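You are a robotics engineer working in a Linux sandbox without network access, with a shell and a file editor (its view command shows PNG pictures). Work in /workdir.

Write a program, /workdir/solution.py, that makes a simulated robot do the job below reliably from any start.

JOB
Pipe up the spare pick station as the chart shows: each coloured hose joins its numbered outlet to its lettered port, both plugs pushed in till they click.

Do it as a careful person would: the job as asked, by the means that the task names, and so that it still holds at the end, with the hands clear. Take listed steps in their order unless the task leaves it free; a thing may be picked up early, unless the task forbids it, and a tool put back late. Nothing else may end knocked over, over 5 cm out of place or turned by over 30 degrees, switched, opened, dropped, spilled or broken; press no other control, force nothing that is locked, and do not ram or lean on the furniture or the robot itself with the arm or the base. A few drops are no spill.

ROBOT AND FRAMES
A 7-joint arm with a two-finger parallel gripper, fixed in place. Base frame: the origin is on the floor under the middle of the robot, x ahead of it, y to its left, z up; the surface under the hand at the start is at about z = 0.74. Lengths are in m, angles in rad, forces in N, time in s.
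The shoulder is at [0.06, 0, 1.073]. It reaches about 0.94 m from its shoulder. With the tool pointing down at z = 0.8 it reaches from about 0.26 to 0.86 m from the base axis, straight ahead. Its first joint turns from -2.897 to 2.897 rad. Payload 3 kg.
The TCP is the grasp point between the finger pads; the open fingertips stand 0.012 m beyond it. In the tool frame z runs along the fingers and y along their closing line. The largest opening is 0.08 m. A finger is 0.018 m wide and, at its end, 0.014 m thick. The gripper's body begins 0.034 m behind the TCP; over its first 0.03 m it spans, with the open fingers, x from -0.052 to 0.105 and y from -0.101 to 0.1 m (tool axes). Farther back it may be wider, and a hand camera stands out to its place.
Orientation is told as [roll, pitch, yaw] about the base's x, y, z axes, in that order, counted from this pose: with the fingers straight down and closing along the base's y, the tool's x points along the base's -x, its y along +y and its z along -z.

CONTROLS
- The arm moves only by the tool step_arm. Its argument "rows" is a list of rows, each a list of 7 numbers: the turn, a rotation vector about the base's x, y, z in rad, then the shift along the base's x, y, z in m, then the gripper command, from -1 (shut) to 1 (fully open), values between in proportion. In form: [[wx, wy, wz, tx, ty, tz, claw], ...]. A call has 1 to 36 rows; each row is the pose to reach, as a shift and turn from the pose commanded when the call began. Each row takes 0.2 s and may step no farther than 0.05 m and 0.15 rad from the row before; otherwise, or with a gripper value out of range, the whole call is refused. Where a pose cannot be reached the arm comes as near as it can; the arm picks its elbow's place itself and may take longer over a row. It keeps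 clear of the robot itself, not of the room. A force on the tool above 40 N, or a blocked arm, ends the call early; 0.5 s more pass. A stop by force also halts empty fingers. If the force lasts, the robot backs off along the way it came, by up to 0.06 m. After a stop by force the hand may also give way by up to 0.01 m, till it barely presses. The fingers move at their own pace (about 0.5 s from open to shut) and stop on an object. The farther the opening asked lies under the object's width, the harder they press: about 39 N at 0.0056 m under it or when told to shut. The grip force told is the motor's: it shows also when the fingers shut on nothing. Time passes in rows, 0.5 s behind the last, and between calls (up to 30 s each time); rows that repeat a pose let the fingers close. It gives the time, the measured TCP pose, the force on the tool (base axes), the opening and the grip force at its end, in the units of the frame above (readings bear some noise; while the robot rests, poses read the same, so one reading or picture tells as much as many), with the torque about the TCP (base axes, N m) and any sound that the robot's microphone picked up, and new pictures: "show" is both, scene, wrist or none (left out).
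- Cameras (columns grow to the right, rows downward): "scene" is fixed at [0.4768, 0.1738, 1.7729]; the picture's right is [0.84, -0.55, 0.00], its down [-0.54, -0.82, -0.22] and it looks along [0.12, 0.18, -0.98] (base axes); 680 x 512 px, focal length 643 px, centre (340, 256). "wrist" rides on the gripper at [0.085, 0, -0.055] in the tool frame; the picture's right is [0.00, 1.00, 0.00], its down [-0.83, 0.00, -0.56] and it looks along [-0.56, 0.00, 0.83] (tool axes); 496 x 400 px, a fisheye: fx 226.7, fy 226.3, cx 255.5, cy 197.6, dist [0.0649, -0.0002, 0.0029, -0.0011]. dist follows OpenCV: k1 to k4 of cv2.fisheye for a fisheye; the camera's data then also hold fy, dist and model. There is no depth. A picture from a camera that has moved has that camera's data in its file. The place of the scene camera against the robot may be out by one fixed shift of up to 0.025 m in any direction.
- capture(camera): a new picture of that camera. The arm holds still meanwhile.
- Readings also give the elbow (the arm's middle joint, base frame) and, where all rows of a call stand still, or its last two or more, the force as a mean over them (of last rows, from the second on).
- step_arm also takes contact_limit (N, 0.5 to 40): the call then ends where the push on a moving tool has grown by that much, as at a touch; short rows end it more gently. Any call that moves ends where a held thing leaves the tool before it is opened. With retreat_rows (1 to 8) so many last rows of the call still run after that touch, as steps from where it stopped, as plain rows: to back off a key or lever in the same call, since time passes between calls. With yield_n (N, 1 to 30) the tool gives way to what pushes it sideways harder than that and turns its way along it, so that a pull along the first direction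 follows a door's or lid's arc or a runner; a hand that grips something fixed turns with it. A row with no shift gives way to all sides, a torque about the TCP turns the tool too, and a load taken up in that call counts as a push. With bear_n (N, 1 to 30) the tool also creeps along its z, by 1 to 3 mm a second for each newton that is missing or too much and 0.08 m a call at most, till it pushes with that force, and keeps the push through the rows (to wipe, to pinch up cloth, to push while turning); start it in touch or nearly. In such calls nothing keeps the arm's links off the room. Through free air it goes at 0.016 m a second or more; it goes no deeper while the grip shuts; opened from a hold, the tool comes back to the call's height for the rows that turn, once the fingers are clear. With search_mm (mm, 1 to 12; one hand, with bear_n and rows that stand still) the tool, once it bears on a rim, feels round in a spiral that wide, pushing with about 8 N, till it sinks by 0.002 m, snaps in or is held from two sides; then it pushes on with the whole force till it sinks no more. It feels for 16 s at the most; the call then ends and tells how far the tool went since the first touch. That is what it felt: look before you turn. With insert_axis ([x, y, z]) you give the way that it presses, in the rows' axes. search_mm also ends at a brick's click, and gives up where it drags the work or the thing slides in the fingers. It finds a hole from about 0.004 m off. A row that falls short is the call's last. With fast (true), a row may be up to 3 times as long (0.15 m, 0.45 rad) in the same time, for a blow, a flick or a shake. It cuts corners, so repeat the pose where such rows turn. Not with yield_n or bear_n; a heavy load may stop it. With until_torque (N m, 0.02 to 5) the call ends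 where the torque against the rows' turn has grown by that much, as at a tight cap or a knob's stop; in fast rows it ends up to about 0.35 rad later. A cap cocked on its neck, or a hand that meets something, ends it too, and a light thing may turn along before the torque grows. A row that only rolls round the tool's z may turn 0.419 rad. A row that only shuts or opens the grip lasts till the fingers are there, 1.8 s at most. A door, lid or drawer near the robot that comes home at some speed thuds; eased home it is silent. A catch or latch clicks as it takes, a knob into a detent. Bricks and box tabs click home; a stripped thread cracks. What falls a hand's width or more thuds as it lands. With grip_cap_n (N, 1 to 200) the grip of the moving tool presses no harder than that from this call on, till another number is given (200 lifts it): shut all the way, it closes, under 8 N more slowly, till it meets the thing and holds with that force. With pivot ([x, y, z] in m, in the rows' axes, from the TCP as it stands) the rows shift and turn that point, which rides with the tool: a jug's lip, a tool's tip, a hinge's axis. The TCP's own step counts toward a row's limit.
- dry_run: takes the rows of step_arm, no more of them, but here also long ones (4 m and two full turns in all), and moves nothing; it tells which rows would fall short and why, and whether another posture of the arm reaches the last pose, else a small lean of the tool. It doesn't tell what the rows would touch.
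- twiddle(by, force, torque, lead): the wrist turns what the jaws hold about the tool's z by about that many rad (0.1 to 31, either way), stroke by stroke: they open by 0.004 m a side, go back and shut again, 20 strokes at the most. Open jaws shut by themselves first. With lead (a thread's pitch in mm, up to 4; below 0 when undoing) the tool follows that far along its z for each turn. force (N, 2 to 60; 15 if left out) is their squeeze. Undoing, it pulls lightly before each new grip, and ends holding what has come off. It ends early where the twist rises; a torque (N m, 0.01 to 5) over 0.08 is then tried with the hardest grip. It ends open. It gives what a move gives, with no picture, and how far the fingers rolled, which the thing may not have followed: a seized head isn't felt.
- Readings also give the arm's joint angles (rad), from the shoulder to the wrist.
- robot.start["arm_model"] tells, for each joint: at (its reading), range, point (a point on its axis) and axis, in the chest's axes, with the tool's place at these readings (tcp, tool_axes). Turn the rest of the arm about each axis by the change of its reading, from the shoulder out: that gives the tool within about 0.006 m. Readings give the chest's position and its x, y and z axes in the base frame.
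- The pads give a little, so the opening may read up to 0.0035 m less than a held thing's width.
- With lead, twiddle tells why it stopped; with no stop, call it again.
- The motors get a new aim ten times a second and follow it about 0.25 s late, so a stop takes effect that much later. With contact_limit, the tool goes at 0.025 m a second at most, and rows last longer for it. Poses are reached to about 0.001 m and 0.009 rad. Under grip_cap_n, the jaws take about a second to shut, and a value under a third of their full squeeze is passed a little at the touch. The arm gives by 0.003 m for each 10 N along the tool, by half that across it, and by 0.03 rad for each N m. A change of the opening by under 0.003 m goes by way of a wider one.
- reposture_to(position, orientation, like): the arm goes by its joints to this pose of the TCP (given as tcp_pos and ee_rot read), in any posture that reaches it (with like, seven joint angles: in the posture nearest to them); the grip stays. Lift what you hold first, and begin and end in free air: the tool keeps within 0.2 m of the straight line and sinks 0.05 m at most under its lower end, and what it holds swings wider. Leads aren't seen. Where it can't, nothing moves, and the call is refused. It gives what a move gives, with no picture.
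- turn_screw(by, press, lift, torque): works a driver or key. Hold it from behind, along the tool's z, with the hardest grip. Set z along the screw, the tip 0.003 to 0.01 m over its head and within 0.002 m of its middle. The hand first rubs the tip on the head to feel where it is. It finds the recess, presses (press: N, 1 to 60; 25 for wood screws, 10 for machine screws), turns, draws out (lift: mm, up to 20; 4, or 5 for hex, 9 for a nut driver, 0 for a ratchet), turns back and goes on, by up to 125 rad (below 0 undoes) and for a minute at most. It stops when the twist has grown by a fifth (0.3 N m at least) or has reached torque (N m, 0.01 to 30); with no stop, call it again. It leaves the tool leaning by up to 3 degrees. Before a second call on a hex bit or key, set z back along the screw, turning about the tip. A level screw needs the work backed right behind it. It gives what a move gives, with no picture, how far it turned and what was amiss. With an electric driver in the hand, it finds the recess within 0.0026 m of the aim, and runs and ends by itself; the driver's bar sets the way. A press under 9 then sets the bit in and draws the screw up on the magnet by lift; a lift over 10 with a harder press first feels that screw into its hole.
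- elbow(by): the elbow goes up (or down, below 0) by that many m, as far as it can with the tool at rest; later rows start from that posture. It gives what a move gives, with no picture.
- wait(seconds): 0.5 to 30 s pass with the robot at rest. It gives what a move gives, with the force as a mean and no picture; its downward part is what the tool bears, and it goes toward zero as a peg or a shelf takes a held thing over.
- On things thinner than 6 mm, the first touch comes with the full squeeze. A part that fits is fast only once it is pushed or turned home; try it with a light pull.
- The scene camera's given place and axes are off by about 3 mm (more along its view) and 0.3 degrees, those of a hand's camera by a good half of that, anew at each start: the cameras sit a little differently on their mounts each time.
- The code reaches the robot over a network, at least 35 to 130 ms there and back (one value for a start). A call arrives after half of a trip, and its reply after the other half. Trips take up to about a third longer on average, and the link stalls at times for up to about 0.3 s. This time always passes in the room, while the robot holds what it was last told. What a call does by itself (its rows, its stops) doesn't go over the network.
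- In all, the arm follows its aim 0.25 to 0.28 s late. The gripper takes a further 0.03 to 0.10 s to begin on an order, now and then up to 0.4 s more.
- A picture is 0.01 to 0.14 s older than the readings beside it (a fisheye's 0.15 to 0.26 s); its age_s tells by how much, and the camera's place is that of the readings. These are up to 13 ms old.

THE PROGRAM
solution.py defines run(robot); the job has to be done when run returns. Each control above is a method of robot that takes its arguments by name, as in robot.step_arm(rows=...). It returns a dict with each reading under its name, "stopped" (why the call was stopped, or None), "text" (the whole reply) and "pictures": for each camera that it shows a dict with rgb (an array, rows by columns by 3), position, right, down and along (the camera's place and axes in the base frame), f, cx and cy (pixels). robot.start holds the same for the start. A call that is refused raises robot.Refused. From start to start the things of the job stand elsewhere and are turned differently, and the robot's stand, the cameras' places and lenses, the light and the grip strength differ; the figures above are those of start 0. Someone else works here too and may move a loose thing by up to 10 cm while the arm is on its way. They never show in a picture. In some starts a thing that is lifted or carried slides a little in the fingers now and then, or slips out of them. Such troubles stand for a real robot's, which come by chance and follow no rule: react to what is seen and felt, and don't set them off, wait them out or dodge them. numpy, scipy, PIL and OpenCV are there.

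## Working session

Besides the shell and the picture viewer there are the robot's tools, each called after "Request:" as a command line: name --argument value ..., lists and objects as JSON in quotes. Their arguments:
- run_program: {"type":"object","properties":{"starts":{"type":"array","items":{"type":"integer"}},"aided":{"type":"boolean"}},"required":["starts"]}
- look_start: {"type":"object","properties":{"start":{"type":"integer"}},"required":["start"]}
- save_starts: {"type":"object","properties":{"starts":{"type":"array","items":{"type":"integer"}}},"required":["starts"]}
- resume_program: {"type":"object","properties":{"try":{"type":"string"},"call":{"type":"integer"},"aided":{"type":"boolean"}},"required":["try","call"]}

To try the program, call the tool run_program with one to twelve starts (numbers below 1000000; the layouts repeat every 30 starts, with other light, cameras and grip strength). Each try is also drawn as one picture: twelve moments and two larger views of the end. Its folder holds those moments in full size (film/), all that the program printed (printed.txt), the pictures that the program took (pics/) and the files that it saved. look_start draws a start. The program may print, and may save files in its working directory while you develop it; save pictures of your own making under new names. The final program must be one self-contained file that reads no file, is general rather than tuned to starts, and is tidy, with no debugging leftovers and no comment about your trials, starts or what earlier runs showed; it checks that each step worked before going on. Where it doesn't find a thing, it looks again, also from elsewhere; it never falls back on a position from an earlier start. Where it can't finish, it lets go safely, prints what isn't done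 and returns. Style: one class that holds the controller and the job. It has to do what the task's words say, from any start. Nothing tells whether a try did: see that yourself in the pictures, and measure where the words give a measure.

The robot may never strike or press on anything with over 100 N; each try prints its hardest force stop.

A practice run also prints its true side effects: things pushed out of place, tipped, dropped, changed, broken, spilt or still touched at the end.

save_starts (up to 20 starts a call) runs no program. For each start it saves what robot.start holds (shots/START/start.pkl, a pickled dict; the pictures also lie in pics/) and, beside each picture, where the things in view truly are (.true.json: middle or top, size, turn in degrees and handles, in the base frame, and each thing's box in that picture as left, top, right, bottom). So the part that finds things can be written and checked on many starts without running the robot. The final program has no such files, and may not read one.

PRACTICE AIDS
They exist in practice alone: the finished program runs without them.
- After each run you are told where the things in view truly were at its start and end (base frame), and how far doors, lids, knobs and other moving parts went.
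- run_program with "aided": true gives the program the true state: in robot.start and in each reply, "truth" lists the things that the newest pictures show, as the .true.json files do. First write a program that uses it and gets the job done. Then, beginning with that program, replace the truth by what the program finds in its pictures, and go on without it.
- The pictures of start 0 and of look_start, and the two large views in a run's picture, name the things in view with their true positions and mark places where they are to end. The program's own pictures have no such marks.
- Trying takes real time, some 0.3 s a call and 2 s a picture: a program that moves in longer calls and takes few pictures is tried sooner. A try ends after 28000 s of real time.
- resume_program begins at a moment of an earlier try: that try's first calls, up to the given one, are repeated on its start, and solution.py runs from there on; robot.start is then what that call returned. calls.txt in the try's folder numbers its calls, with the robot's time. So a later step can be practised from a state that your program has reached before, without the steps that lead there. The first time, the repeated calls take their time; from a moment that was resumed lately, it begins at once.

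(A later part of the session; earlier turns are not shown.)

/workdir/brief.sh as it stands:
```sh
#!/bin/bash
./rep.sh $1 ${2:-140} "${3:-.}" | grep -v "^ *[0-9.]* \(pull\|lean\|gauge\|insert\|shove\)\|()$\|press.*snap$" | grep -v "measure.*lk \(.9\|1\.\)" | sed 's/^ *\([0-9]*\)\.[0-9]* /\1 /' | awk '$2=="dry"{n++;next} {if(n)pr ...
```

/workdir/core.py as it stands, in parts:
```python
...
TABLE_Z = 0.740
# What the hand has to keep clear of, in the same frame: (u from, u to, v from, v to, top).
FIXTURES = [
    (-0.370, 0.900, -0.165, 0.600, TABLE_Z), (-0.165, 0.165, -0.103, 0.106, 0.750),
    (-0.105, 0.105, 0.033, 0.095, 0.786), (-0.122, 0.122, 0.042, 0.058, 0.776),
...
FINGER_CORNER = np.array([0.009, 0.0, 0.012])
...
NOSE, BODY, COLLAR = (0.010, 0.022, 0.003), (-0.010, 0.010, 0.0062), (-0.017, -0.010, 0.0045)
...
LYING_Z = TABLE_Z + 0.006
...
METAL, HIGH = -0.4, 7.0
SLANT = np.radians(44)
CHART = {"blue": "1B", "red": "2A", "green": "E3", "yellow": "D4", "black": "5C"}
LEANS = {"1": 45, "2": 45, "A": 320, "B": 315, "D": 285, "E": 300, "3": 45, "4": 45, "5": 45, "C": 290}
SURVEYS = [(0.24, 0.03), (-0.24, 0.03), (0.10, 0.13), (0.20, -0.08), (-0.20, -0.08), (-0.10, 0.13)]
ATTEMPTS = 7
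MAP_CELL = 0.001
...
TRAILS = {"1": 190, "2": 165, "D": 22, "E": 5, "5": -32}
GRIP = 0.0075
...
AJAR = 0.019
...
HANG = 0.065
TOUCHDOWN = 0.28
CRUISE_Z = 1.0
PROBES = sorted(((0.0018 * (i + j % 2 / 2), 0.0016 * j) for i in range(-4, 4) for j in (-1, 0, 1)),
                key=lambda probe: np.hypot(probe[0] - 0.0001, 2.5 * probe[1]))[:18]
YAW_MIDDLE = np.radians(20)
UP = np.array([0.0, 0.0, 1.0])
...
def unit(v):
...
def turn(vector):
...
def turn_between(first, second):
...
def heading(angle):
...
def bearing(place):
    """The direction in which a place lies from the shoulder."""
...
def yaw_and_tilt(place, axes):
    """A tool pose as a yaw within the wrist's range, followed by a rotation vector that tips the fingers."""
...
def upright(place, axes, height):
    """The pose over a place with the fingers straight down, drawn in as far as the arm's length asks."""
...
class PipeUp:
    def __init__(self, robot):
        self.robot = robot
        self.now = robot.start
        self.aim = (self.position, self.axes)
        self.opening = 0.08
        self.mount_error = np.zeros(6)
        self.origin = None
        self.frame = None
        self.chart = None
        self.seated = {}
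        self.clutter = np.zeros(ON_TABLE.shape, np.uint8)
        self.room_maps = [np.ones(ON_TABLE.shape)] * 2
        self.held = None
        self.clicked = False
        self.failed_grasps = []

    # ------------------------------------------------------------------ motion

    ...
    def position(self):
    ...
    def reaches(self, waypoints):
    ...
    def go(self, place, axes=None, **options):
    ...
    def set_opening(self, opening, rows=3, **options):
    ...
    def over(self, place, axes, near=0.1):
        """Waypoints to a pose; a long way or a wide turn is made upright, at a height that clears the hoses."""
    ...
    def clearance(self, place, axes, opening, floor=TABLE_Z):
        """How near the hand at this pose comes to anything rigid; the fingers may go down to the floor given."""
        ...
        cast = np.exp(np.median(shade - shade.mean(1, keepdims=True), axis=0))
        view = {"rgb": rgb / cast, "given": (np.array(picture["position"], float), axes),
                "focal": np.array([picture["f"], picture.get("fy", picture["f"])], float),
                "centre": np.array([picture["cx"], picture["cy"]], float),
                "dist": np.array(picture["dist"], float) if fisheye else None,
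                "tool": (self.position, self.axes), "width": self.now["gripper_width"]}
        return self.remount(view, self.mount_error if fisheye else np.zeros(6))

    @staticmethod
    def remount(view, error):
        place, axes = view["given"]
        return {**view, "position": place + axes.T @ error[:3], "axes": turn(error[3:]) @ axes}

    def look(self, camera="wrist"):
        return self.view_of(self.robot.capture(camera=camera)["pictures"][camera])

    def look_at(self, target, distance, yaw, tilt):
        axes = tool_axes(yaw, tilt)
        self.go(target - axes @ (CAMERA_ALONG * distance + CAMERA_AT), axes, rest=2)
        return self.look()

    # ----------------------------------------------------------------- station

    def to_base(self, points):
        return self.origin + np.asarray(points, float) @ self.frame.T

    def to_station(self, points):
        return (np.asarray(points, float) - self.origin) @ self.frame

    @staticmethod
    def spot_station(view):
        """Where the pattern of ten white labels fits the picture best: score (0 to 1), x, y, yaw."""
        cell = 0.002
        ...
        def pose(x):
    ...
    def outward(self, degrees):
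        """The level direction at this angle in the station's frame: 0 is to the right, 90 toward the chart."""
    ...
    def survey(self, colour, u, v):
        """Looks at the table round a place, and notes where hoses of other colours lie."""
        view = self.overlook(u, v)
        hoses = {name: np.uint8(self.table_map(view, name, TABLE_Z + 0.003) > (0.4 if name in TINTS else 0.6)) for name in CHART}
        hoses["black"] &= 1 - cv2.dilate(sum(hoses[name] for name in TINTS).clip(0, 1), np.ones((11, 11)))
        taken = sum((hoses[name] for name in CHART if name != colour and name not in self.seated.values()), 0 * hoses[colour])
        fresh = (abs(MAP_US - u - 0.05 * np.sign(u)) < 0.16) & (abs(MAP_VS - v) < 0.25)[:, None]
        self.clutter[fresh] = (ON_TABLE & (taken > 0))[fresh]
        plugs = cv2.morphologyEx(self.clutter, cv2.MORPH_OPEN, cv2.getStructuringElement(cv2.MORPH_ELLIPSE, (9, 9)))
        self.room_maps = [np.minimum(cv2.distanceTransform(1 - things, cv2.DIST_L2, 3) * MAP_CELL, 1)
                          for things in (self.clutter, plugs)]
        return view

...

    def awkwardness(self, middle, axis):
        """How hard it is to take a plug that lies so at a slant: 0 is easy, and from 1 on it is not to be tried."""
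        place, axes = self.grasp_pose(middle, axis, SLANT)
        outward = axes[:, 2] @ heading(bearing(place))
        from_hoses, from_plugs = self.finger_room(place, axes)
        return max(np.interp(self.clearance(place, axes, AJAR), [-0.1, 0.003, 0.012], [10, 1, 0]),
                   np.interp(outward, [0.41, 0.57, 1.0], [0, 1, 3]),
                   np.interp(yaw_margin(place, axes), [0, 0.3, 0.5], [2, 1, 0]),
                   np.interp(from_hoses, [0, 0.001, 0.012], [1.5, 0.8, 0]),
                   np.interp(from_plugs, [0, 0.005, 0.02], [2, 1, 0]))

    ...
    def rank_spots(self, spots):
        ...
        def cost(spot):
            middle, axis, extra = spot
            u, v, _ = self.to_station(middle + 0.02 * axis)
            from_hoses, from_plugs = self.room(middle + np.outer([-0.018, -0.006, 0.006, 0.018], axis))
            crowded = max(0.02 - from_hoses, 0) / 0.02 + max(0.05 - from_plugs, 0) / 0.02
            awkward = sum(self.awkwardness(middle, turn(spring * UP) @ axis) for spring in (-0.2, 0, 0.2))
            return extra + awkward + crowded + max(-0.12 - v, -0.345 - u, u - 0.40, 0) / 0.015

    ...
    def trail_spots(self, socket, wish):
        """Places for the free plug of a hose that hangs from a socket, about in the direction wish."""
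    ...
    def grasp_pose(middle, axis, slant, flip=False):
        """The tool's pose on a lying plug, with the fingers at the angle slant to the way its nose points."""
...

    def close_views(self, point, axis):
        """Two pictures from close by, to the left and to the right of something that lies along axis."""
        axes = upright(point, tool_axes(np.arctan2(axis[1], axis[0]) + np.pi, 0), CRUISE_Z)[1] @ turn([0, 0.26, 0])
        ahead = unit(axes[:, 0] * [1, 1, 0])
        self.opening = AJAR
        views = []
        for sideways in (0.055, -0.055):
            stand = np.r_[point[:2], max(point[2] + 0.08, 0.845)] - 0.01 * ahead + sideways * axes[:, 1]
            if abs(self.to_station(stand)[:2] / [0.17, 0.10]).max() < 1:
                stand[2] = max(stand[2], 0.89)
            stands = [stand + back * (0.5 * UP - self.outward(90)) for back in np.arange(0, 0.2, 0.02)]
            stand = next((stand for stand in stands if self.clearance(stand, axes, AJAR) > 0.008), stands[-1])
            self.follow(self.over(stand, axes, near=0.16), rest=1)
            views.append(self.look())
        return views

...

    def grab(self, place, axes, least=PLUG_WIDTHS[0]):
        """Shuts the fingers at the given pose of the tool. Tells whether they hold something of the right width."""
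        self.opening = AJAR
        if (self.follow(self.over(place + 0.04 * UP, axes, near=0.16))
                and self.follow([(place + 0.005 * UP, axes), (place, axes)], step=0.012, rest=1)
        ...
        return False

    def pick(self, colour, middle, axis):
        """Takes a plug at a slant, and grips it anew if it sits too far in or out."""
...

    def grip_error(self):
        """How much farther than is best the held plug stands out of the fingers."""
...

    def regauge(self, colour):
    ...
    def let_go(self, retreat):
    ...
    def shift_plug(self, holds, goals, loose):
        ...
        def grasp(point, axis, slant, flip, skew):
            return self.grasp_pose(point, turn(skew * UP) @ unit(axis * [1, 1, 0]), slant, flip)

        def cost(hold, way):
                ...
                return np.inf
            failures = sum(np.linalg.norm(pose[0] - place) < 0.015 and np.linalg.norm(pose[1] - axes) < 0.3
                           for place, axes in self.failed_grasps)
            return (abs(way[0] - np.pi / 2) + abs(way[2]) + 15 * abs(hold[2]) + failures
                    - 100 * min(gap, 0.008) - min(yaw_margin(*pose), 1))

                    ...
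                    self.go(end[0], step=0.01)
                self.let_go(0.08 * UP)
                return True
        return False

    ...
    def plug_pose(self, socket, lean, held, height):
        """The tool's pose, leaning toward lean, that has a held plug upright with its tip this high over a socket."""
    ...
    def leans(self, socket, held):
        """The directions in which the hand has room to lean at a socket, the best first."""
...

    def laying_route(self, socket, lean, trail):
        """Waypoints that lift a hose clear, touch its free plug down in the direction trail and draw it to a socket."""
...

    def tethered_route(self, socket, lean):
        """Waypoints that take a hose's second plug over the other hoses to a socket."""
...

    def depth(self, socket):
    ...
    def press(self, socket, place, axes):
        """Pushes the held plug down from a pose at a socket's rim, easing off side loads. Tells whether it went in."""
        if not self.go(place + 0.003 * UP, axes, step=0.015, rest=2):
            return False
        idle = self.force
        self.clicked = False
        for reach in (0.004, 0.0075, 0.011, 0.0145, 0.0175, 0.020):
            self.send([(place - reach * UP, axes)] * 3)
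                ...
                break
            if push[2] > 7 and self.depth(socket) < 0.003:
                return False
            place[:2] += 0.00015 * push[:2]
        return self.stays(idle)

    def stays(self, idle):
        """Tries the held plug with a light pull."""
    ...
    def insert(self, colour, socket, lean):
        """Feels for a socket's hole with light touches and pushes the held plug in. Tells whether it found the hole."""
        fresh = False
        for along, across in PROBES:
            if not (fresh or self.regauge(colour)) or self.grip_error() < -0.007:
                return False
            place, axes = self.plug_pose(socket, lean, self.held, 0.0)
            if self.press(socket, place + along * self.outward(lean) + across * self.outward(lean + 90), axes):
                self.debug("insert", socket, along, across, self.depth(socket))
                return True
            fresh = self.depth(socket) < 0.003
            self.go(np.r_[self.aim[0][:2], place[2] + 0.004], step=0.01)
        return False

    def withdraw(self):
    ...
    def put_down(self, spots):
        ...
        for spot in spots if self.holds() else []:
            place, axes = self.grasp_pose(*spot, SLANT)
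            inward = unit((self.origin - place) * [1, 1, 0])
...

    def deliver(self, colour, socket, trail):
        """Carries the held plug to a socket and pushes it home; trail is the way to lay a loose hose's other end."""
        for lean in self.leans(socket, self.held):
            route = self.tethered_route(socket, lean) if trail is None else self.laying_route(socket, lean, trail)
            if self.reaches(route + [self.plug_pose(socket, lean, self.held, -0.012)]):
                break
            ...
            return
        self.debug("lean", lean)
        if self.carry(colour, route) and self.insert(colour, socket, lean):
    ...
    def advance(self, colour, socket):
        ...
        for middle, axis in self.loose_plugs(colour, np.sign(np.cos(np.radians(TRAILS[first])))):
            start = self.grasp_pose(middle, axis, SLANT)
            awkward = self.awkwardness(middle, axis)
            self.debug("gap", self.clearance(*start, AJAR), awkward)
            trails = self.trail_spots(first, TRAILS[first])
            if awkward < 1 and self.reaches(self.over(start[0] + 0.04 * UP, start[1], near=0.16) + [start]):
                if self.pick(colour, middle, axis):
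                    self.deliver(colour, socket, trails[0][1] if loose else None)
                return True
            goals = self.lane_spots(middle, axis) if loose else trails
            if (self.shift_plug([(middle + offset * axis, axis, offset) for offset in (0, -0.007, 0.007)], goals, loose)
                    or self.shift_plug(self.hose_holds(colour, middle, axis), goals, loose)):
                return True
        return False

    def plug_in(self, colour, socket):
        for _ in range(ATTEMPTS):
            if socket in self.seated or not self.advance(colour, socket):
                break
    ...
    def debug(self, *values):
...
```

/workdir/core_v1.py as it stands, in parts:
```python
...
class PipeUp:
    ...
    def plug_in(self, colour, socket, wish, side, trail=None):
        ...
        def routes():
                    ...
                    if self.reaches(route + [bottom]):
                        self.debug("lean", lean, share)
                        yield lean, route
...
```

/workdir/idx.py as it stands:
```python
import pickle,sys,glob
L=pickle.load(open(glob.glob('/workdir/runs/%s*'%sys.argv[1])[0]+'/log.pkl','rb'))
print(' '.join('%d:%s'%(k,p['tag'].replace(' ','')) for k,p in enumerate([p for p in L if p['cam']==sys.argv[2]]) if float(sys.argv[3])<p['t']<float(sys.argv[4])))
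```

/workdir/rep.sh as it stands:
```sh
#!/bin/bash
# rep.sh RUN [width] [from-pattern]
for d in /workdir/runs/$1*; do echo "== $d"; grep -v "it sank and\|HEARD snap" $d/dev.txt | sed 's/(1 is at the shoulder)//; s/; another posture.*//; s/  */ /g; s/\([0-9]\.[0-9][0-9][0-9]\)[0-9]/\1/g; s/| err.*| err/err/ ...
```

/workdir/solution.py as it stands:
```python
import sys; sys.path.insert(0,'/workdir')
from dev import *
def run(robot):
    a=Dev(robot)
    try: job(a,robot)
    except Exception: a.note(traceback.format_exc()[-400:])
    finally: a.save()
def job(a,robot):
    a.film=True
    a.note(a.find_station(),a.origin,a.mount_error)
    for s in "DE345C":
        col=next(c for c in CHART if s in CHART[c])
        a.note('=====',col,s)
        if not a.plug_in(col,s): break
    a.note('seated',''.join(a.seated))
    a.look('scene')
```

View /workdir/v/b.png

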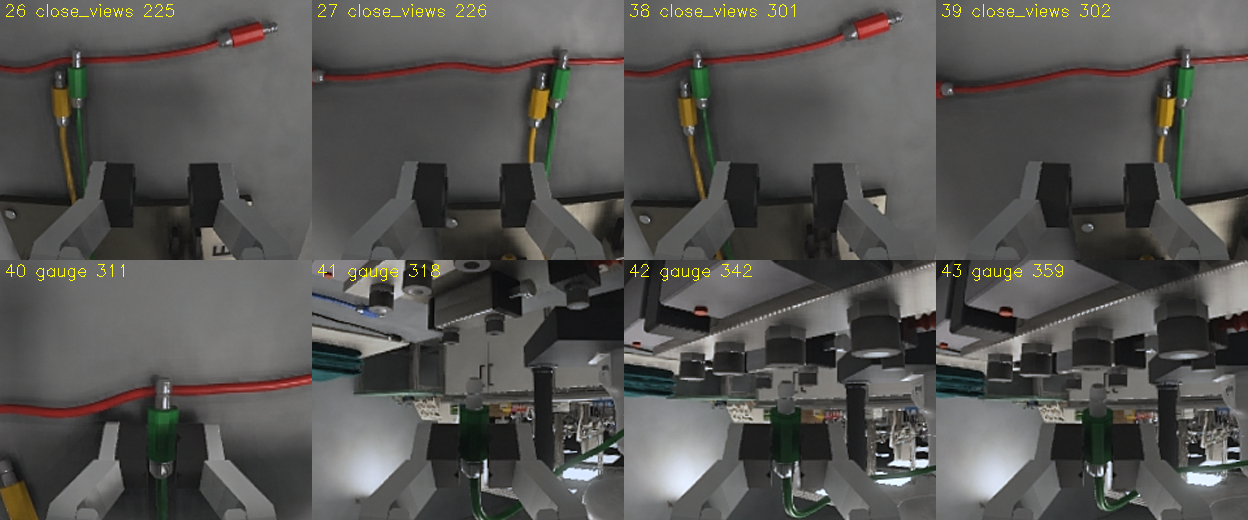

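```bash
cd /workdir; python - <<'EOF'
import re,glob
for f in sorted(glob.glob('runs/02[78]*/dev.txt')):
    o=[];prev=None;pitch=None
    for l in open(f):
        if '=====' in l: s=l.split()[-1]
        if ' measure ' in l:
            p=re.findall(r'pitch (\S+) lk (\S+)',l); pitch=p[1][0]
        if ' lean ' in l: prev='lean'
        m=re.search(r'true shift \[(.*)\] w \S+ tilt (\d+)',l)
        if m and prev=='lean': o.append('%s:p%.0f t%s e%s'%(s,float(pitch),m[2],m[1].split()[2])); prev=None
    print(f[5:-8],' | '.join(o))
F=[]
for f in sorted(glob.glob('runs/02[78]*/dev.txt')):
    for l in open(f):
        if ' press ' in l and 'snap' in l:
            st=re.findall(r'(\d+)/(\S+?)\[(.*?)\](snap)?',l)
            F.append(min([int(x[2].split()[2]) for x in st if float(x[1])>6 and not x[3]]+[99]))
print(sorted(F))
EOF
cat > t_sl.py <<'EOF'
from core import *
import pickle
class R: pass
r=R(); r.start=pickle.load(open('shots/0/start.pkl','rb')); a=PipeUp(r); a.origin=np.array([.511,.257,0]); a.frame=turn([0,0,-np.pi/4]); a.chart=(a.to_base([0,.26,.74]),a.frame)
for s in LEANS:
    o=s+': '
    for sl in (38,44,51,58):
        ax=np.array([np.sin(np.radians(sl)),0,np.cos(np.radians(sl))]); m=UP*LYING_Z
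        p,A=a.grasp_pose(m,heading(0),np.radians(sl)); held=(A.T@(m-p),A.T@heading(0))
        L=sorted(a.leans(s,held)); o+=' | %d: %s'%(sl,'%d..%d (%d)'%(L[0],L[-1],len(L)) if L else '-')
    print(o); a.seated[s]='x'
EOF
python t_sl.py
```

```text
027_start0 1:p-2 t3 e0.3 | 2:p-2 t5 e-1.2 | A:p-20 t10 e5.2 | B:p-14 t2 e0.3 | D:p-6 t1 e1. | E:p-6 t1 e0.2 | 3:p-2 t8 e-1.9
027_start12 1:p-2 t0 e1.4 | 2:p-2 t1 e0.9 | A:p-32 t13 e5.2 | A:p-15 t2 e-0.8 | B:p-18 t4 e-0.4 | D:p-4 t3 e0.4 | E:p-8 t2 e0.3 | 3:p-1 t0 e-0.4 | 4:p-4 t1 e0.5 | 5:p4 t0 e0.6
027_start3 1:p-3 t3 e0.7 | 2:p-2 t1 e0.7 | A:p-21 t3 e0.8 | B:p-15 t1 e-0.4 | D:p-4 t1 e1.2 | E:p0 t1 e0.6 | 3:p-1 t6 e-1.1 | 4:p-3 t3 e0.8 | 5:p5 t1 e0.2
027_start8 1:p-2 t2 e0.6 | 2:p-1 t2 e0.5 | A:p-20 t6 e1.3 | B:p-15 t3 e1.6 | D:p-6 t3 e1.7 | E:p-2 t3 e1. | 3:p-3 t0 e1.2 | 4:p-10 t8 e1. | 5:p4 t1 e1.5
028_start0 D:p-3 t3 e0.4 | E:p-4 t4 e-0.2 | 3:p-4 t1 e0.7 | 4:p-8 t5 e-0.
028_start21 D:p-3 t6 e0.3 | E:p-13 t11 e0.4 | 3:p-14 t4 e0.3 | 4:p-16 t13 e-0. | 5:p-2 t5 e-0. | C:p-35 t6 e-1.8
028_start26 D:p-3 t1 e0.2 | E:p-1 t3 e1. | 3:p-15 t18 e1.8 | 3:p-3 t11 e-1.8 | 4:p-12 t7 e0.9
028_start8 D:p-4 t2 e1.4 | E:p-6 t1 e1.4 | 3:p-4 t1 e1.8 | 4:p-15 t1 e0. | 5:p-0 t0 e1.4
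[5, 7, 7, 7, 8, 8, 9, 10, 10, 10, 10, 10, 11, 11, 11, 11, 11, 11, 11, 11, 11, 12, 12, 12, 12, 12, 12, 12, 12, 12, 12, 12, 12, 12, 12, 12, 13, 13, 13, 13, 13, 13, 13, 13, 13, 13, 13, 13, 14, 14, 14, 14, 15, 16, 19, 22, 99]
1:  | 38: 15..85 (15) | 44: 35..85 (11) | 51: 35..85 (11) | 58: 40..50 (3)
2:  | 38: 15..80 (14) | 44: 35..80 (10) | 51: 35..80 (10) | 58: 40..50 (3)
A:  | 38: 270..370 (20) | 44: 270..345 (16) | 51: 270..340 (15) | 58: 270..320 (4)
B:  | 38: 265..360 (20) | 44: 265..350 (18) | 51: 265..340 (16) | 58: 270..320 (4)
D:  | 38: 235..335 (21) | 44: 235..335 (21) | 51: 235..335 (21) | 58: 270..315 (3)
E:  | 38: 250..350 (21) | 44: 250..350 (21) | 51: 250..350 (21) | 58: 270..320 (4)
3:  | 38: -5..75 (17) | 44: -5..75 (13) | 51: 35..75 (9) | 58: 40..50 (3)
4:  | 38: -5..75 (17) | 44: -5..75 (17) | 51: -5..75 (17) | 58: 40..50 (3)
5:  | 38: -5..70 (16) | 44: -5..70 (16) | 51: -5..70 (16) | 58: 0..50 (4)
C:  | 38: 245..340 (17) | 44: 245..340 (12) | 51: 250..285 (8) | 58: 270..270 (1)
```

```bash
cd /workdir
python - <<'EOF'
s=open('core.py').read()
def rep(a,b,n=1):
    global s
    assert s.count(a)>=1,a
    s=s.replace(a,b) if n==0 else s.replace(a,b,n)
rep('''        taken = sum((hoses[name] for name in CHART if name != colour and name not in self.seated.values()), 0 * hoses[colour])''',
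'''        taken = sum((hoses[name] for name in CHART if name != colour and CHART[name][1] not in self.seated), 0 * hoses[colour])''')
rep('''    def awkwardness(self, middle, axis):
        """How hard it is to take a plug that lies so at a slant: 0 is easy, and from 1 on it is not to be tried."""
        place, axes = self.grasp_pose(middle, axis, SLANT)
''','''    def awkwardness(self, middle, axis, slant=SLANTS[0]):
        """How hard it is to take a plug that lies so at a slant: 0 is easy, and from 1 on it is not to be tried."""
        place, axes = self.grasp_pose(self.flattened(middle), axis, slant)
''')
rep("SLANT = np.radians(44)","SLANTS = np.radians([44, 51])")
i=s.index('    @staticmethod\n    def grasp_pose'); j=s.index('    def close_views')
s=s[:i]+'''    @staticmethod
    def grasp_pose(middle, axis, slant, flip=False):
        """The tool's pose on a lying plug, with the fingers sloping down by slant the way its nose points."""
        ahead = unit(axis * [1, 1, 0])
        z = np.cos(slant) * ahead - np.sin(slant) * UP
        x = (np.sin(slant) * ahead + np.cos(slant) * UP) * (-1 if flip else 1)
        place = middle - GRIP * np.cos(slant) / np.cos(SLANTS[0]) * axis
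        place[2] = max(place[2] - 0.005, TABLE_Z + 0.0004) + FINGER_CORNER @ abs(np.array([x[2], 0, z[2]]))
        return place, np.column_stack([x, np.cross(z, x), z])

    def flattened(self, middle):
        """Where a plug's middle is when it is pressed flat on the table or the station's plate."""
        left, right, front, back, top = PLATE
        u, v, _ = self.to_station(middle)
        return np.r_[middle[:2], BODY[2] + (top if left < u < right and front < v < back else TABLE_Z)]

'''+s[j:]
rep('''FIXTURES = [
    (-0.370, 0.900, -0.165, 0.600, TABLE_Z), (-0.165, 0.165, -0.103, 0.106, 0.750),''','''PLATE = (-0.165, 0.165, -0.103, 0.106, 0.750)
FIXTURES = [
    PLATE, (-0.370, 0.900, -0.165, 0.600, TABLE_Z),''')
i=s.index('    def pick(self'); j=s.index('    def grip_error')
s=s[:i]+'''    def pick(self, colour, middle, axis, slant):
        """Takes a plug at a slant and presses it flat, so that it sits true; grips anew if it is too far in or out."""
        ahead = unit(axis * [1, 1, 0])
        place, axes = self.grasp_pose(middle, axis, slant)
        lying = self.flattened(middle)
        flat_z = self.grasp_pose(lying, ahead, slant)[0][2]
        gripped = self.grab(place, axes)
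        for _ in range(3):
            if not (gripped and self.go(np.r_[place[:2], flat_z - 0.0018], axes, step=0.004, rest=2)):
                break
            self.held = (self.axes.T @ (lying - self.position) * [1, 0, 1], unit(self.axes.T @ ahead * [1, 0, 1]))
            self.debug("flat", self.position[2] - flat_z, self.force)
            if not self.regauge(colour):
                break
            if abs(self.grip_error()) < 0.0025:
                return True
            lying = self.flattened(self.position + self.axes @ self.held[0])
            place = place + self.grip_error() * ahead
            self.set_opening(AJAR, rows=2)
            gripped = self.clearance(place, axes, AJAR) > 0.001 and self.go(place, axes, step=0.005, rest=1)
            if gripped:
                self.set_opening(0.0)
        self.let_go(0.05 * UP)
        return False

'''+s[j:]
rep("            return self.grasp_pose(point, turn(skew * UP) @ unit(axis * [1, 1, 0]), slant, flip)","            return self.grasp_pose(point, turn(skew * UP) @ axis, slant, flip)")
rep("            place, axes = self.grasp_pose(*spot, SLANT)","            place, axes = self.grasp_pose(*spot, SLANTS[0])")
rep('''            start = self.grasp_pose(middle, axis, SLANT)
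            awkward = self.awkwardness(middle, axis)
            self.debug("gap", self.clearance(*start, AJAR), awkward)
            trails = self.trail_spots(first, TRAILS[first])
            if awkward < 1 and self.reaches(self.over(start[0] + 0.04 * UP, start[1], near=0.16) + [start]):
                if self.pick(colour, middle, axis):
                    self.deliver(colour, socket, trails[0][1] if loose else None)
                return True
''','''            trails = self.trail_spots(first, TRAILS[first])
            for slant in SLANTS[:1] if loose else SLANTS:
                start = self.grasp_pose(middle, axis, slant)
                awkward = self.awkwardness(middle, axis, slant) + 0.4 * self.failures(*start)
                self.debug("gap", self.clearance(*start, AJAR), awkward)
                if awkward < 1 and self.reaches(self.over(start[0] + 0.04 * UP, start[1], near=0.16) + [start]):
                    if self.pick(colour, middle, axis, slant):
                        self.deliver(colour, socket, trails[0][1] if loose else None)
                    else:
                        self.failed_grasps.append(start)
                    return True
''')
rep('''            failures = sum(np.linalg.norm(pose[0] - place) < 0.015 and np.linalg.norm(pose[1] - axes) < 0.3
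                           for place, axes in self.failed_grasps)
            return (abs(way[0] - np.pi / 2) + abs(way[2]) + 15 * abs(hold[2]) + failures
''','''            return (abs(way[0] - np.pi / 2) + abs(way[2]) + 15 * abs(hold[2]) + self.failures(*pose)
''')
rep('''    def grab(self''','''    def failures(self, place, axes):
        """How often a grasp much like this one has failed."""
        return sum(np.linalg.norm(place - other) < 0.015 and np.linalg.norm(axes - other_axes) < 0.3
                   for other, other_axes in self.failed_grasps)

    def grab(self''')
rep('''            return extra + awkward + crowded + max(''','''            used = sum(np.linalg.norm(middle - other) < 0.02 for other in self.used_spots)
            return extra + awkward + crowded + used + max(''')
rep('''        self.failed_grasps = []
''','''        self.failed_grasps = []
        self.used_spots = []
''')
rep('''                self.let_go(0.08 * UP)
                return True''','''                self.let_go(0.08 * UP)
                self.used_spots.append(middle)
                return True''')
rep('''    def plug_in(self, colour, socket):
''','''    def plug_in(self, colour, socket):
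        self.failed_grasps, self.used_spots = [], []
''')
rep("ATTEMPTS = 7","ATTEMPTS = 10")
i=s.index('    def laying_route'); j=s.index('    def tethered_route')
s=s[:i]+'''    def laying_route(self, socket, lean, trail, share):
        """Waypoints that lift a hose clear, touch its free plug down in the direction trail and draw it to a socket.

        The hanging hose falls the way that the held plug's tail is tipped; share (0 to 1) tips it toward trail.
        """
        place, axes = self.aim
        stage, lean_axes = self.plug_pose(socket, lean, self.held, 0.04)
        plumb = upright(stage, lean_axes, CRUISE_Z)[1]

        def tipped(angle, part):
            return turn(part * turn_between(plumb, turn(angle * np.cross(UP, trail)) @ lean_axes)) @ plumb

        hanging = tipped(0.6, share)
        above = np.r_[(stage + TOUCHDOWN * trail + HANG * unit(hanging @ self.held[1] * [1, 1, 0]))[:2], CRUISE_Z]
        above = above if share else upright(above, hanging, CRUISE_Z)[0]
        for _ in range(2):
            hanging = turn(min(2.85 + YAW_MIDDLE + bearing(above) - yaw_and_tilt(stage, hanging)[0], 0) * UP) @ hanging
        crossing = self.to_station(place)[0] * self.to_station(above)[0] < 0
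        height = 1.19 if crossing and self.seated else 1.08 if crossing else 1.01
        return [(place + 0.05 * UP, axes), upright(place, axes, height), upright(above, hanging, height), (above, hanging),
                (stage + 0.06 * trail + 0.025 * UP, tipped(0.35, max(share, 0.5))), (stage, lean_axes)]

'''+s[j:]
rep('''        for _ in range(2):
            hanging = turn(min(2.85''','''        hanging = turn(min(2.85''')
rep('''        for lean in self.leans(socket, self.held):
            route = self.tethered_route(socket, lean) if trail is None else self.laying_route(socket, lean, trail)
''','''        for lean, share in itertools.product(self.leans(socket, self.held), (0,) if trail is None else (1, 0.5, 0)):
            route = self.tethered_route(socket, lean) if trail is None else self.laying_route(socket, lean, trail, share)
''')
rep('self.debug("lean", lean)','self.debug("lean", lean, share)')
rep('''        """Pushes the held plug down from a pose at a socket's rim, easing off side loads. Tells whether it went in."""
        if not self.go(place + 0.003 * UP, axes, step=0.015, rest=2):
            return False''','''        """Pushes the held plug down from a pose over a socket, easing off side loads. Gives "in", "rim" or "off"."""
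        if not self.go(place + 0.003 * UP, axes, step=0.015, rest=2):
            return "off"''')
rep("for reach in (0.004, 0.0075, 0.011, 0.0145, 0.0175, 0.020):","for reach in (0.003, 0.0055, 0.008, 0.011, 0.0145, 0.0175, 0.020):")
rep('''            if push[2] > 7 and self.depth(socket) < 0.003:
                return False
''','''            if push[2] > 5 and self.depth(socket) < 0.0025:
                return "rim"
            if push[2] < 3.5 and self.depth(socket) > 0.0085:
                return "off"
''')
rep("        return self.stays(idle)\n",'        return "in" if self.stays(idle) else "off"\n')
rep('''        fresh = False
        for along, across in PROBES:
            if not (fresh or self.regauge(colour)) or self.grip_error() < -0.007:
                return False
            place, axes = self.plug_pose(socket, lean, self.held, 0.0)
            if self.press(socket, place + along * self.outward(lean) + across * self.outward(lean + 90), axes):
                self.debug("insert", socket, along, across, self.depth(socket))
                return True
            fresh = self.depth(socket) < 0.003
            self.go(np.r_[self.aim[0][:2], place[2] + 0.004], step=0.01)
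        return False
''','''        if not self.regauge(colour) or abs(self.grip_error()) > 0.006:
            return False
        place, axes = self.plug_pose(socket, lean, self.held, 0.0)
        for along, across in PROBES:
            outcome = self.press(socket, place + along * self.outward(lean) + across * self.outward(lean + 90), axes)
            self.debug("insert", socket, along, across, outcome)
            if outcome == "in":
                return True
            self.go(np.r_[self.aim[0][:2], place[2] + 0.004], step=0.01)
            if outcome == "off":
                break
        return False
''')
rep("key=lambda probe: np.hypot(probe[0] - 0.0001, 2.5 * probe[1]))[:18]","key=lambda probe: np.hypot(probe[0] - 0.0001, 2.5 * probe[1]))[:13]")
open('core.py','w').write(s)
EOF
grep -n "SLANT\b" core.py; sed -i 's/for s in "DE345C"/for s in LEANS/; s/a.film=True/a.film=False/' solution.py; sed -i 's/(pull\\|lean\\|gauge\\|insert\\|shove/(pull\\|flat\\|lean\\|gauge\\|insert\\|shove/' brief.sh; python t_sl.py 2>&1 | tail -2
cat > tilt.py <<'EOF'
import re,glob,sys
for f in sorted(glob.glob('/workdir/runs/%s*/dev.txt'%sys.argv[1])):
    o=[];prev=None;pitch=None
    for l in open(f):
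        if '=====' in l: s=l.split()[-1]
        if ' measure ' in l:
            p=re.findall(r'pitch (\S+) lk (\S+)',l); pitch=p[1][0]
        if ' lean ' in l: prev='lean'; ln=l.split()[2:]
        m=re.search(r'true shift \[(.*)\] w \S+ tilt (\d+)',l)
        if m and prev=='lean': o.append('%s(%s):p%.0f t%s e%s '%(s,'/'.join(x[:3] for x in ln),float(pitch),m[2],m[1].split()[2])); prev=None
        if ' insert ' in l and o: o[-1]+=l.split()[-1][0]
        if ' shove ' in l and o and o[-1][-1]!='S': o[-1]+='S'
    print(f.split('/')[-2],' | '.join(o))
EOF
```

```text
5:  | 38: -5..70 (16) | 44: -5..70 (16) | 51: -5..70 (16) | 58: 0..50 (4)
C:  | 38: 245..340 (17) | 44: 245..340 (12) | 51: 250..285 (8) | 58: 270..270 (1)
```

Request:
run_program --starts '[0,8,21,26]' --aided true

```text
start 0: the program ran to its end; ended at 559 s after 377 calls; force stops 1, the hardest at 40 N; side effects: none; picture: runs/029_start0/film.png
truly, at the start (base frame, m): blue air hose middle [0.406, 0.483, 0.745]; blue hose plug middle [0.499, 0.589, 0.746], turned -42.0 degrees; blue hose plug middle [0.332, 0.363, 0.746], turned -29.0 degrees; red air hose middle [0.821, 0.116, 0.743]; red hose plug middle [0.902, 0.232, 0.746], turned -37.0 degrees; red hose plug middle [0.733, 0.005, 0.746], turned -37.0 degrees; green air hose middle [0.384, 0.62, 0.743]; green hose plug middle [0.488, 0.716, 0.746], turned -45.0 degrees; green hose plug middle [0.287, 0.517, 0.746], turned -45.0 degrees; yellow air hose middle [0.749, 0.232, 0.743]; yellow hose plug middle [0.816, 0.357, 0.746], turned -30.0 degrees; yellow hose plug middle [0.673, 0.112, 0.746], turned -30.0 degrees; black air hose middle [0.459, 0.516, 0.743]; black hose plug middle [0.593, 0.562,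 0.746], turned -67.0 degrees; black hose plug middle [0.326, 0.466, 0.746], turned -71.0 degrees
truly, at the end (base frame, m): blue air hose middle [0.482, 0.419, 0.788]; blue hose plug middle [0.379, 0.482, 0.746], turned 50.0 degrees; red air hose middle [0.513, 0.414, 0.804]; red hose plug middle [0.446, 0.492, 0.748], turned 14.0 degrees; green air hose middle [0.384, 0.62, 0.743]; green hose plug middle [0.488, 0.716, 0.746], turned -45.0 degrees; green hose plug middle [0.287, 0.517, 0.746], turned -45.0 degrees; yellow air hose middle [0.749, 0.232, 0.743]; yellow hose plug middle [0.816, 0.357, 0.746], turned -30.0 degrees; yellow hose plug middle [0.673, 0.112, 0.746], turned -30.0 degrees; black air hose middle [0.47, 0.495, 0.743]; black hose plug middle [0.595, 0.56, 0.746], turned -52.0 degrees; black hose plug middle [0.334, 0.461, 0.746], turned -89.0 degrees; piping chart middle [0.773, 0.636, 0.873], turned -45.0 degrees; folded teal t-shirt middle [0.188, 0.814, 0.769], turned -44.0 degrees; folded teal t-shirt middle [0.185, 0.818, 0.788], turned -45.0 degrees

start 8: the program ran to its end; ended at 914 s after 622 calls; force stops 1, the hardest at 43 N; side effects: none; picture: runs/029_start8/film.png
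truly, at the start (base frame, m): blue air hose middle [0.334, 0.316, 0.743]; blue hose plug middle [0.436, 0.415, 0.746], turned -44.0 degrees; blue hose plug middle [0.24, 0.211, 0.746], turned -44.0 degrees; red air hose middle [0.716, -0.065, 0.743]; red hose plug middle [0.796, 0.051, 0.746], turned -37.0 degrees; red hose plug middle [0.627, -0.176, 0.746], turned -37.0 degrees; green air hose middle [0.284, 0.419, 0.743]; green hose plug middle [0.397, 0.504, 0.746], turned -51.0 degrees; green hose plug middle [0.177, 0.326, 0.746], turned -51.0 degrees; yellow air hose middle [0.63, 0.035, 0.743]; yellow hose plug middle [0.721, 0.144, 0.746], turned -41.0 degrees; yellow hose plug middle [0.533, -0.068, 0.746], turned -41.0 degrees; black air hose middle [0.295, 0.366, 0.743]; black hose plug middle [0.403, 0.458, 0.746], turned -47.0 degrees; black hose plug middle [0.194, 0.267, 0.746], turned -48.0 degrees
truly, at the end (base frame, m): blue air hose middle [0.395, 0.22, 0.851]; blue hose plug middle [0.387, 0.167, 0.806], turned -116.0 degrees; blue hose plug middle [0.454, 0.243, 0.808], turned 112.0 degrees; red air hose middle [0.416, 0.197, 0.872]; red hose plug middle [0.483, 0.214, 0.808], turned -69.0 degrees; red hose plug middle [0.349, 0.208, 0.806], turned 70.0 degrees; green air hose middle [0.489, 0.116, 0.85]; green hose plug middle [0.511, 0.186, 0.808], turned 23.0 degrees; green hose plug middle [0.518, 0.038, 0.802], turned 8.0 degrees; yellow air hose middle [0.523, 0.124, 0.875]; yellow hose plug middle [0.54, 0.158, 0.808], turned -26.0 degrees; yellow hose plug middle [0.49, 0.066, 0.802], turned -8.0 degrees; black air hose middle [0.508, 0.098, 0.847]; black hose plug middle [0.441, 0.116, 0.8], turned 128.0 degrees; black hose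 plug middle [0.568, 0.13, 0.808], turned 113.0 degrees

start 21: the program ran to its end; ended at 498 s after 274 calls; force stops 1, the hardest at 47 N; side effects: none; picture: runs/029_start21/film.png
truly, at the start (base frame, m): blue air hose middle [0.396, 0.422, 0.743]; blue hose plug middle [0.498, 0.52, 0.746], turned -43.0 degrees; blue hose plug middle [0.302, 0.316, 0.746], turned -43.0 degrees; red air hose middle [0.794, 0.11, 0.743]; red hose plug middle [0.916, 0.182, 0.746], turned -62.0 degrees; red hose plug middle [0.667, 0.048, 0.746], turned -62.0 degrees; green air hose middle [0.453, 0.492, 0.744]; green hose plug middle [0.548, 0.597, 0.746], turned -41.0 degrees; green hose plug middle [0.373, 0.377, 0.746], turned -33.0 degrees; yellow air hose middle [0.688, 0.128, 0.743]; yellow hose plug middle [0.763, 0.248, 0.746], turned -34.0 degrees; yellow hose plug middle [0.606, 0.013, 0.746], turned -34.0 degrees; black air hose middle [0.412, 0.516, 0.743]; black hose plug middle [0.512, 0.617, 0.746], turned -43.0 degrees; black hose plug middle [0.319, 0.409, 0.746], turned -43.0 degrees
truly, at the end (base frame, m): blue air hose middle [0.403, 0.372, 0.793]; blue hose plug middle [0.288, 0.43, 0.747], turned 66.0 degrees; blue hose plug middle [0.49, 0.349, 0.809], turned 112.0 degrees; red air hose middle [0.445, 0.375, 0.81]; red hose plug middle [0.38, 0.473, 0.748], turned 25.0 degrees; red hose plug middle [0.518, 0.32, 0.809], turned 111.0 degrees; green air hose middle [0.425, 0.469, 0.743]; green hose plug middle [0.509, 0.583, 0.746], turned -35.0 degrees; green hose plug middle [0.349, 0.349, 0.746], turned -34.0 degrees; yellow air hose middle [0.688, 0.128, 0.743]; yellow hose plug middle [0.763, 0.248, 0.746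], turned -34.0 degrees; yellow hose plug middle [0.606, 0.013, 0.746], turned -34.0 degrees; black air hose middle [0.414, 0.5, 0.743]; black hose plug middle [0.502, 0.611, 0.746], turned -33.0 degrees; black hose plug middle [0.316, 0.4, 0.746], turned -56.0 degrees; folded teal t-shirt middle [0.117, 0.744, 0.769], turned -44.0 degrees

start 26: the program ran to its end; ended at 519 s after 324 calls; force stops 0; side effects: none; picture: runs/029_start26/film.png
truly, at the start (base frame, m): blue air hose middle [0.44, 0.578, 0.743]; blue hose plug middle [0.554, 0.662, 0.746], turned -52.0 degrees; blue hose plug middle [0.332, 0.487, 0.746], turned -52.0 degrees; red air hose middle [0.753, 0.16, 0.743]; red hose plug middle [0.843, 0.269, 0.746], turned -42.0 degrees; red hose plug middle [0.656, 0.057, 0.746], turned -42.0 degrees; green air hose middle [0.405, 0.651, 0.743]; green hose plug middle [0.536, 0.706, 0.746], turned -64.0 degrees; green hose plug middle [0.277, 0.592, 0.746], turned -68.0 degrees; yellow air hose middle [0.7, 0.218, 0.743]; yellow hose plug middle [0.786, 0.33, 0.746], turned -40.0 degrees; yellow hose plug middle [0.606, 0.112, 0.746], turned -40.0 degrees; black air hose middle [0.314, 0.571, 0.743]; black hose plug middle [0.434, 0.645, 0.746], turned -57.0 degrees; black hose plug middle [0.196, 0.492, 0.746], turned -60.0 degrees; control box middle [0.788, -0.081, 0.765], turned -48.0 degrees
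truly, at the end (base frame, m): blue air hose middle [0.405, 0.434, 0.789]; blue hose plug middle [0.287, 0.48, 0.746], turned 68.0 degrees; blue hose plug middle [0.49, 0.419, 0.809], turned 113.0 degrees; red air hose middle [0.457, 0.455, 0.8]; red hose plug middle [0.368, 0.54, 0.747], turned 47.0 degrees; red hose plug middle [0.518, 0.391, 0.809], turned 113.0 degrees; green air hose middle [0.405, 0.651, 0.743]; green hose plug middle [0.536, 0.706, 0.746], turned -64.0 degrees; green hose plug middle [0.277, 0.592, 0.746], turned -68.0 degrees; yellow air hose middle [0.7, 0.218, 0.743]; yellow hose plug middle [0.786, 0.33, 0.746], turned -40.0 degrees; yellow hose plug middle [0.606, 0.112, 0.746], turned -40.0 degrees; black air hose middle [0.332, 0.548, 0.743]; black hose plug middle [0.437, 0.64, 0.746], turned -32.0 degrees; black hose plug middle [0.204, 0.493, 0.746], turned -80.0 degrees; folded teal t-shirt middle [0.117, 0.814, 0.769], turned -44.0 degrees
```

```bash
cd /workdir; python tilt.py 029; ./brief.sh 029_start0 120 "blue 1" 28; ./brief.sh 029_start21 120 "red 2" 22;  ./brief.sh 029_start26 120 "red A" 14; grep -h -B3 STOP runs/029_start8/dev.txt | cut -c1-200
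```

```text
029_start0 1(45/1):p-2 t3 e0.1 i | 2(45/0):p-3 t7 e-0.7 i
029_start21 1(45/1):p-2 t1 e-0. i | 2(45/0):p-2 t2 e0.7 i
029_start26 1(45/1):p-1 t1 e1.1 i | 2(45/1):p-4 t7 e-0.5 rri
029_start8 1(45/1):p-4 t2 e0.5 i | 2(45/1):p-2 t1 e1. i | A(320/0):p-8 t0 e0.6 i | B(315/0):p-11 t4 e0.1 ri | D(285/1):p-3 t1 e0.4 ri | E(300/1):p1 t3 e0.8 i | 3(45/0):p-2 t1 e1. i | 4(45/0):p-3 t1 e-0.4 i | 5(45/0):p-1 t0 e0.2 i | C(285/0):p-0 t1 e0.4 i
== /workdir/runs/029_start0
39 ===== blue 1
49 plugs blue -.240 .030 (([-.244 .125] [-.068 .998]) ([-.202 -.149] [ .264 -.964]))
61 gap -.006 1.799
61 shift [-.275 -. ] [-.259 -.966] 90.000 (False 0) 0 3 .035 .195
80 plugs blue -.240 .030 (([-.275 . ] [ .087 -.996]) ([-.197 .243] [.788 .615]))
90 gap .010 .256
125 ===== red 2
146 plugs red .240 .030 (([.294 .156] [-.158 .987]) ([ .334 -.121] [ .141 -.99 ]))
157 gap .009 .324
(dry x2) 192 SHORT .032 .000 [ .42 1.39 .31 .48 .09 1.94 -2.56] 
195 ===== red A
206 plugs red -.240 .030 (([-.241 .083] [-.811 .586]))
212 gap .010 .768
241 plugs red -.240 .030 (([-.228 .062] [-.734 .679]))
247 gap .001 1.242
247 gap .007 1.040
247 shift [-.212 .17 ] [-.819 .574] 90.000 (True 0) 0 3 .033 .328
276 plugs red -.240 .030 (([-.209 .167] [-.571 .821]))
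284 gap .003 1.758
284 gap .012 1.759
284 shift [-.25 .061] [-.999 .052] 90.000 (True 0) 0 3 .037 .733
314 plugs red -.240 .030 (([-.247 .059] [-.912 .41 ]))
319 gap .009 .510
337 plugs red -.240 .030 (([-.242 .058] [-.853 .522]))
343 gap .007 1.422
343 gap .014 .918
377 plugs red -.240 .030 (([-.221 .041] [-.784 .621]))
== /workdir/runs/029_start21
114 ===== red 2
134 plugs red .240 .030 (([.338 .232] [.282 .959]) ([ .258 -.035] [-.283 -.959]))
143 gap .010 .178
(dry x2) 180 ===== red A
190 plugs red -.240 .030 (([-.226 .132] [-.716 .698]))
194 gap .009 1.467
194 gap .017 1.469
194 shift [-.212 .17 ] [-.819 .574] 90.000 (True 0) 0 3 .044 .384
220 plugs red -.240 .030 (([-.212 .17 ] [-.638 .77 ]))
227 gap .006 1.726
227 gap .014 1.727
227 shift [-.227 .145] [-.891 .454] 90.000 (True 0) 0 3 .045 1.210
253 plugs red -.240 .030 (([-.232 .146] [-.814 .581]))
260 gap .009 1.500
260 gap .017 1.500
260 shift [-.212 .17 ] [-.819 .574] 90.000 (True 0) 0 3 .050 .384
286 plugs red -.240 .030 (([-.211 .169] [-.635 .773]))
292 gap .006 1.748
292 gap .015 1.750
292 shift [-.25 .061] [-.999 .052] 90.000 (True 0) 0 3 .047 .703
323 plugs red -.240 .030 (([-.252 .056] [-.905 .425]))
== /workdir/runs/029_start26
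170 ===== red A
180 plugs red -.240 .030 (([-.254 .029] [-.953 .303]))
185 gap .017 .078
200 plugs red -.240 .030 (([-.247 .023] [-.915 .403]))
205 gap .008 1.447
205 gap .015 .800
236 plugs red -.240 .030 (([-.236 .014] [-.881 .473]))
241 gap -.001 1.793
241 gap .005 1.200
241 shift [-.212 .17 ] [-.819 .574] 90.000 (True 0) 0 3 .015 .586
269 plugs red -.240 .030 (([-.212 .17 ] [-.636 .771]))
278 gap .004 1.795
278 gap .012 1.797
 293.8 gauge red -0.0071 0.5753 true shift [-8.6  0.2  0.2] w 0.0095 tilt 90
 300.5 flat -0.0011 [-4.83  9.52 35.61]
 300.5 gauge red -0.0029 0.7673 true shift [-4.3 -0.  -0.8] w 0.0109 tilt 95
 305.2    STOP stopped in row 1: the force on the tool passed its limit at 43 N (the readings are from after the stop); the c
```

```bash
cd /workdir; for r in 0 26; do ./rep.sh 029_start$r 130 "red A" | grep -v "plugs\|shift [^t]*90\|gap" | sed -n '2,15p'; done;  ./rep.sh 029_start8 130 "red A" | sed -n '2,22p'; python idx.py 029_start26 wrist 175 236;  python idx.py 029_start0 wrist 200 241
```

```text
 195.4 ===== red A
 212.7 measure red err [ .7 .4 -.6] yaw -12.6 z .748 pitch -18.0 lk .98
 221.3 flat .005 [-3.69 .7 17. ]
 221.3 gauge red -.011 .581 true shift [-11.9 .7 .2] w .008 tilt 89
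 228.0 flat -.000 [-7.36 5.7 21.67]
 228.0 gauge red -.014 .651 true shift [-15.2 . .2] w .010 tilt 90
 247.4 measure red err [ .6 -.2 -.3] yaw -13.0 z .747 pitch -12.3 lk .98
 284.2 measure red err [.7 .8 .4] yaw -4.7 z .748 pitch -12.1 lk .97
 319.5 measure red err [ 1.4 -. -1. ] yaw -9.6 z .747 pitch -18.1 lk .98
 343.1 measure red err [1.5 .1 .2] yaw -10.1 z .748 pitch -15.3 lk .98
 351.8 flat .005 [-3.21 -2.95 16.54]
 351.8 gauge red -.008 .557 true shift [-8.8 -.3 .2] w .009 tilt 90
 358.7 flat -.001 [-3.37 -1.3 19.48]
 358.7 gauge red -.006 .725 true shift [-7. -.1 .2] w .010 tilt 88
 170.3 ===== red A
 185.6 measure red err [.8 .2 .3] yaw -18.5 z .754 pitch -32.4 lk .97
 205.2 measure red err [1.2 .5 1. ] yaw -13.9 z .749 pitch -14.7 lk .98
 212.6 flat .004 [-.88 .15 13.39]
 212.6 gauge red -.006 .626 true shift [-7. -.1 .2] w .010 tilt 90
 218.9 flat -.001 [-4.01 -2.56 20.2 ]
 218.9 gauge red -.007 .682 true shift [-6.9 .3 .2] w .010 tilt 90
 224.7 flat -.001 [-4.36 -2.97 20.61]
 224.7 gauge red -.005 .727 true shift [-5.3 -.3 .2] w .010 tilt 91
 241.8 measure red err [ .6 -. .1] yaw -21.2 z .747 pitch -12.8 lk .98
 278.0 measure red err [.5 .1 .2] yaw -6.0 z .747 pitch -15.4 lk .98
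 313.5 measure red err [ 1.1 -.7 -.1] yaw -14.4 z .749 pitch -16.7 lk .98
 320.1 flat .003 [-2.57 -.2 14.61]
 320.1 gauge red -.011 .630 true shift [-11.8 .5 1.2] w .010 tilt 89
 212.0 ===== red A
 222.5 plugs red -.240 .030 (([-.228 .099] [-.831 .556]))
 228.6 measure red err [ 1.1 .5 -.8] yaw -26.4 z .752 pitch -30.6 lk .97
 228.6 gap .011 .845
 245.7 plugs red -.240 .030 (([-.224 .089] [-.744 .668]))
 251.6 measure red err [ 1.8 -.2 -.6] yaw -24.2 z .748 pitch -16.2 lk .97
 251.6 gap .005 1.829
 251.6 gap .013 1.552
 251.6 shift [-.25 .061] [-.999 .052] 90.000 (True 0) 0 3 .035 .704
 283.0 plugs red -.240 .030 (([-.244 .059] [-.926 .378]))
 287.4 measure red err [ .9 . -1. ] yaw -17.9 z .747 pitch -18.0 lk .98
 287.4 gap .006 .815
 293.8 flat .005 [-2. -.86 26.55]
 293.8 gauge red -.007 .575 true shift [-8.6 .2 .2] w .009 tilt 90
 300.5 flat -.001 [-4.83 9.52 35.61]
 300.5 gauge red -.002 .767 true shift [-4.3 -. -.8] w .010 tilt 95
 305.2 STOP stopped in row 1: the force on the tool passed its limit at 43 N (the readings are from after the stop); the c
 306.6 flat .000 [-4.61 5.59 7.26]
 306.6 gauge red -.007 .758 true shift [-8.9 -.3 -.8] w .010 tilt 94
 322.8 plugs red -.240 .030 (([-.223 .046] [-.815 .579]))
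 327.9 measure red err [ 1.4 .9 -1.7] yaw -4.3 z .744 pitch -8.1 lk .97
18:overlook180 19:close_views183 20:close_views186 21:overlook200 22:close_views203 23:close_views205 24:gauge213 25:gauge219 26:gauge225
21:overlook207 22:close_views210 23:close_views213 24:gauge221 25:gauge228
```

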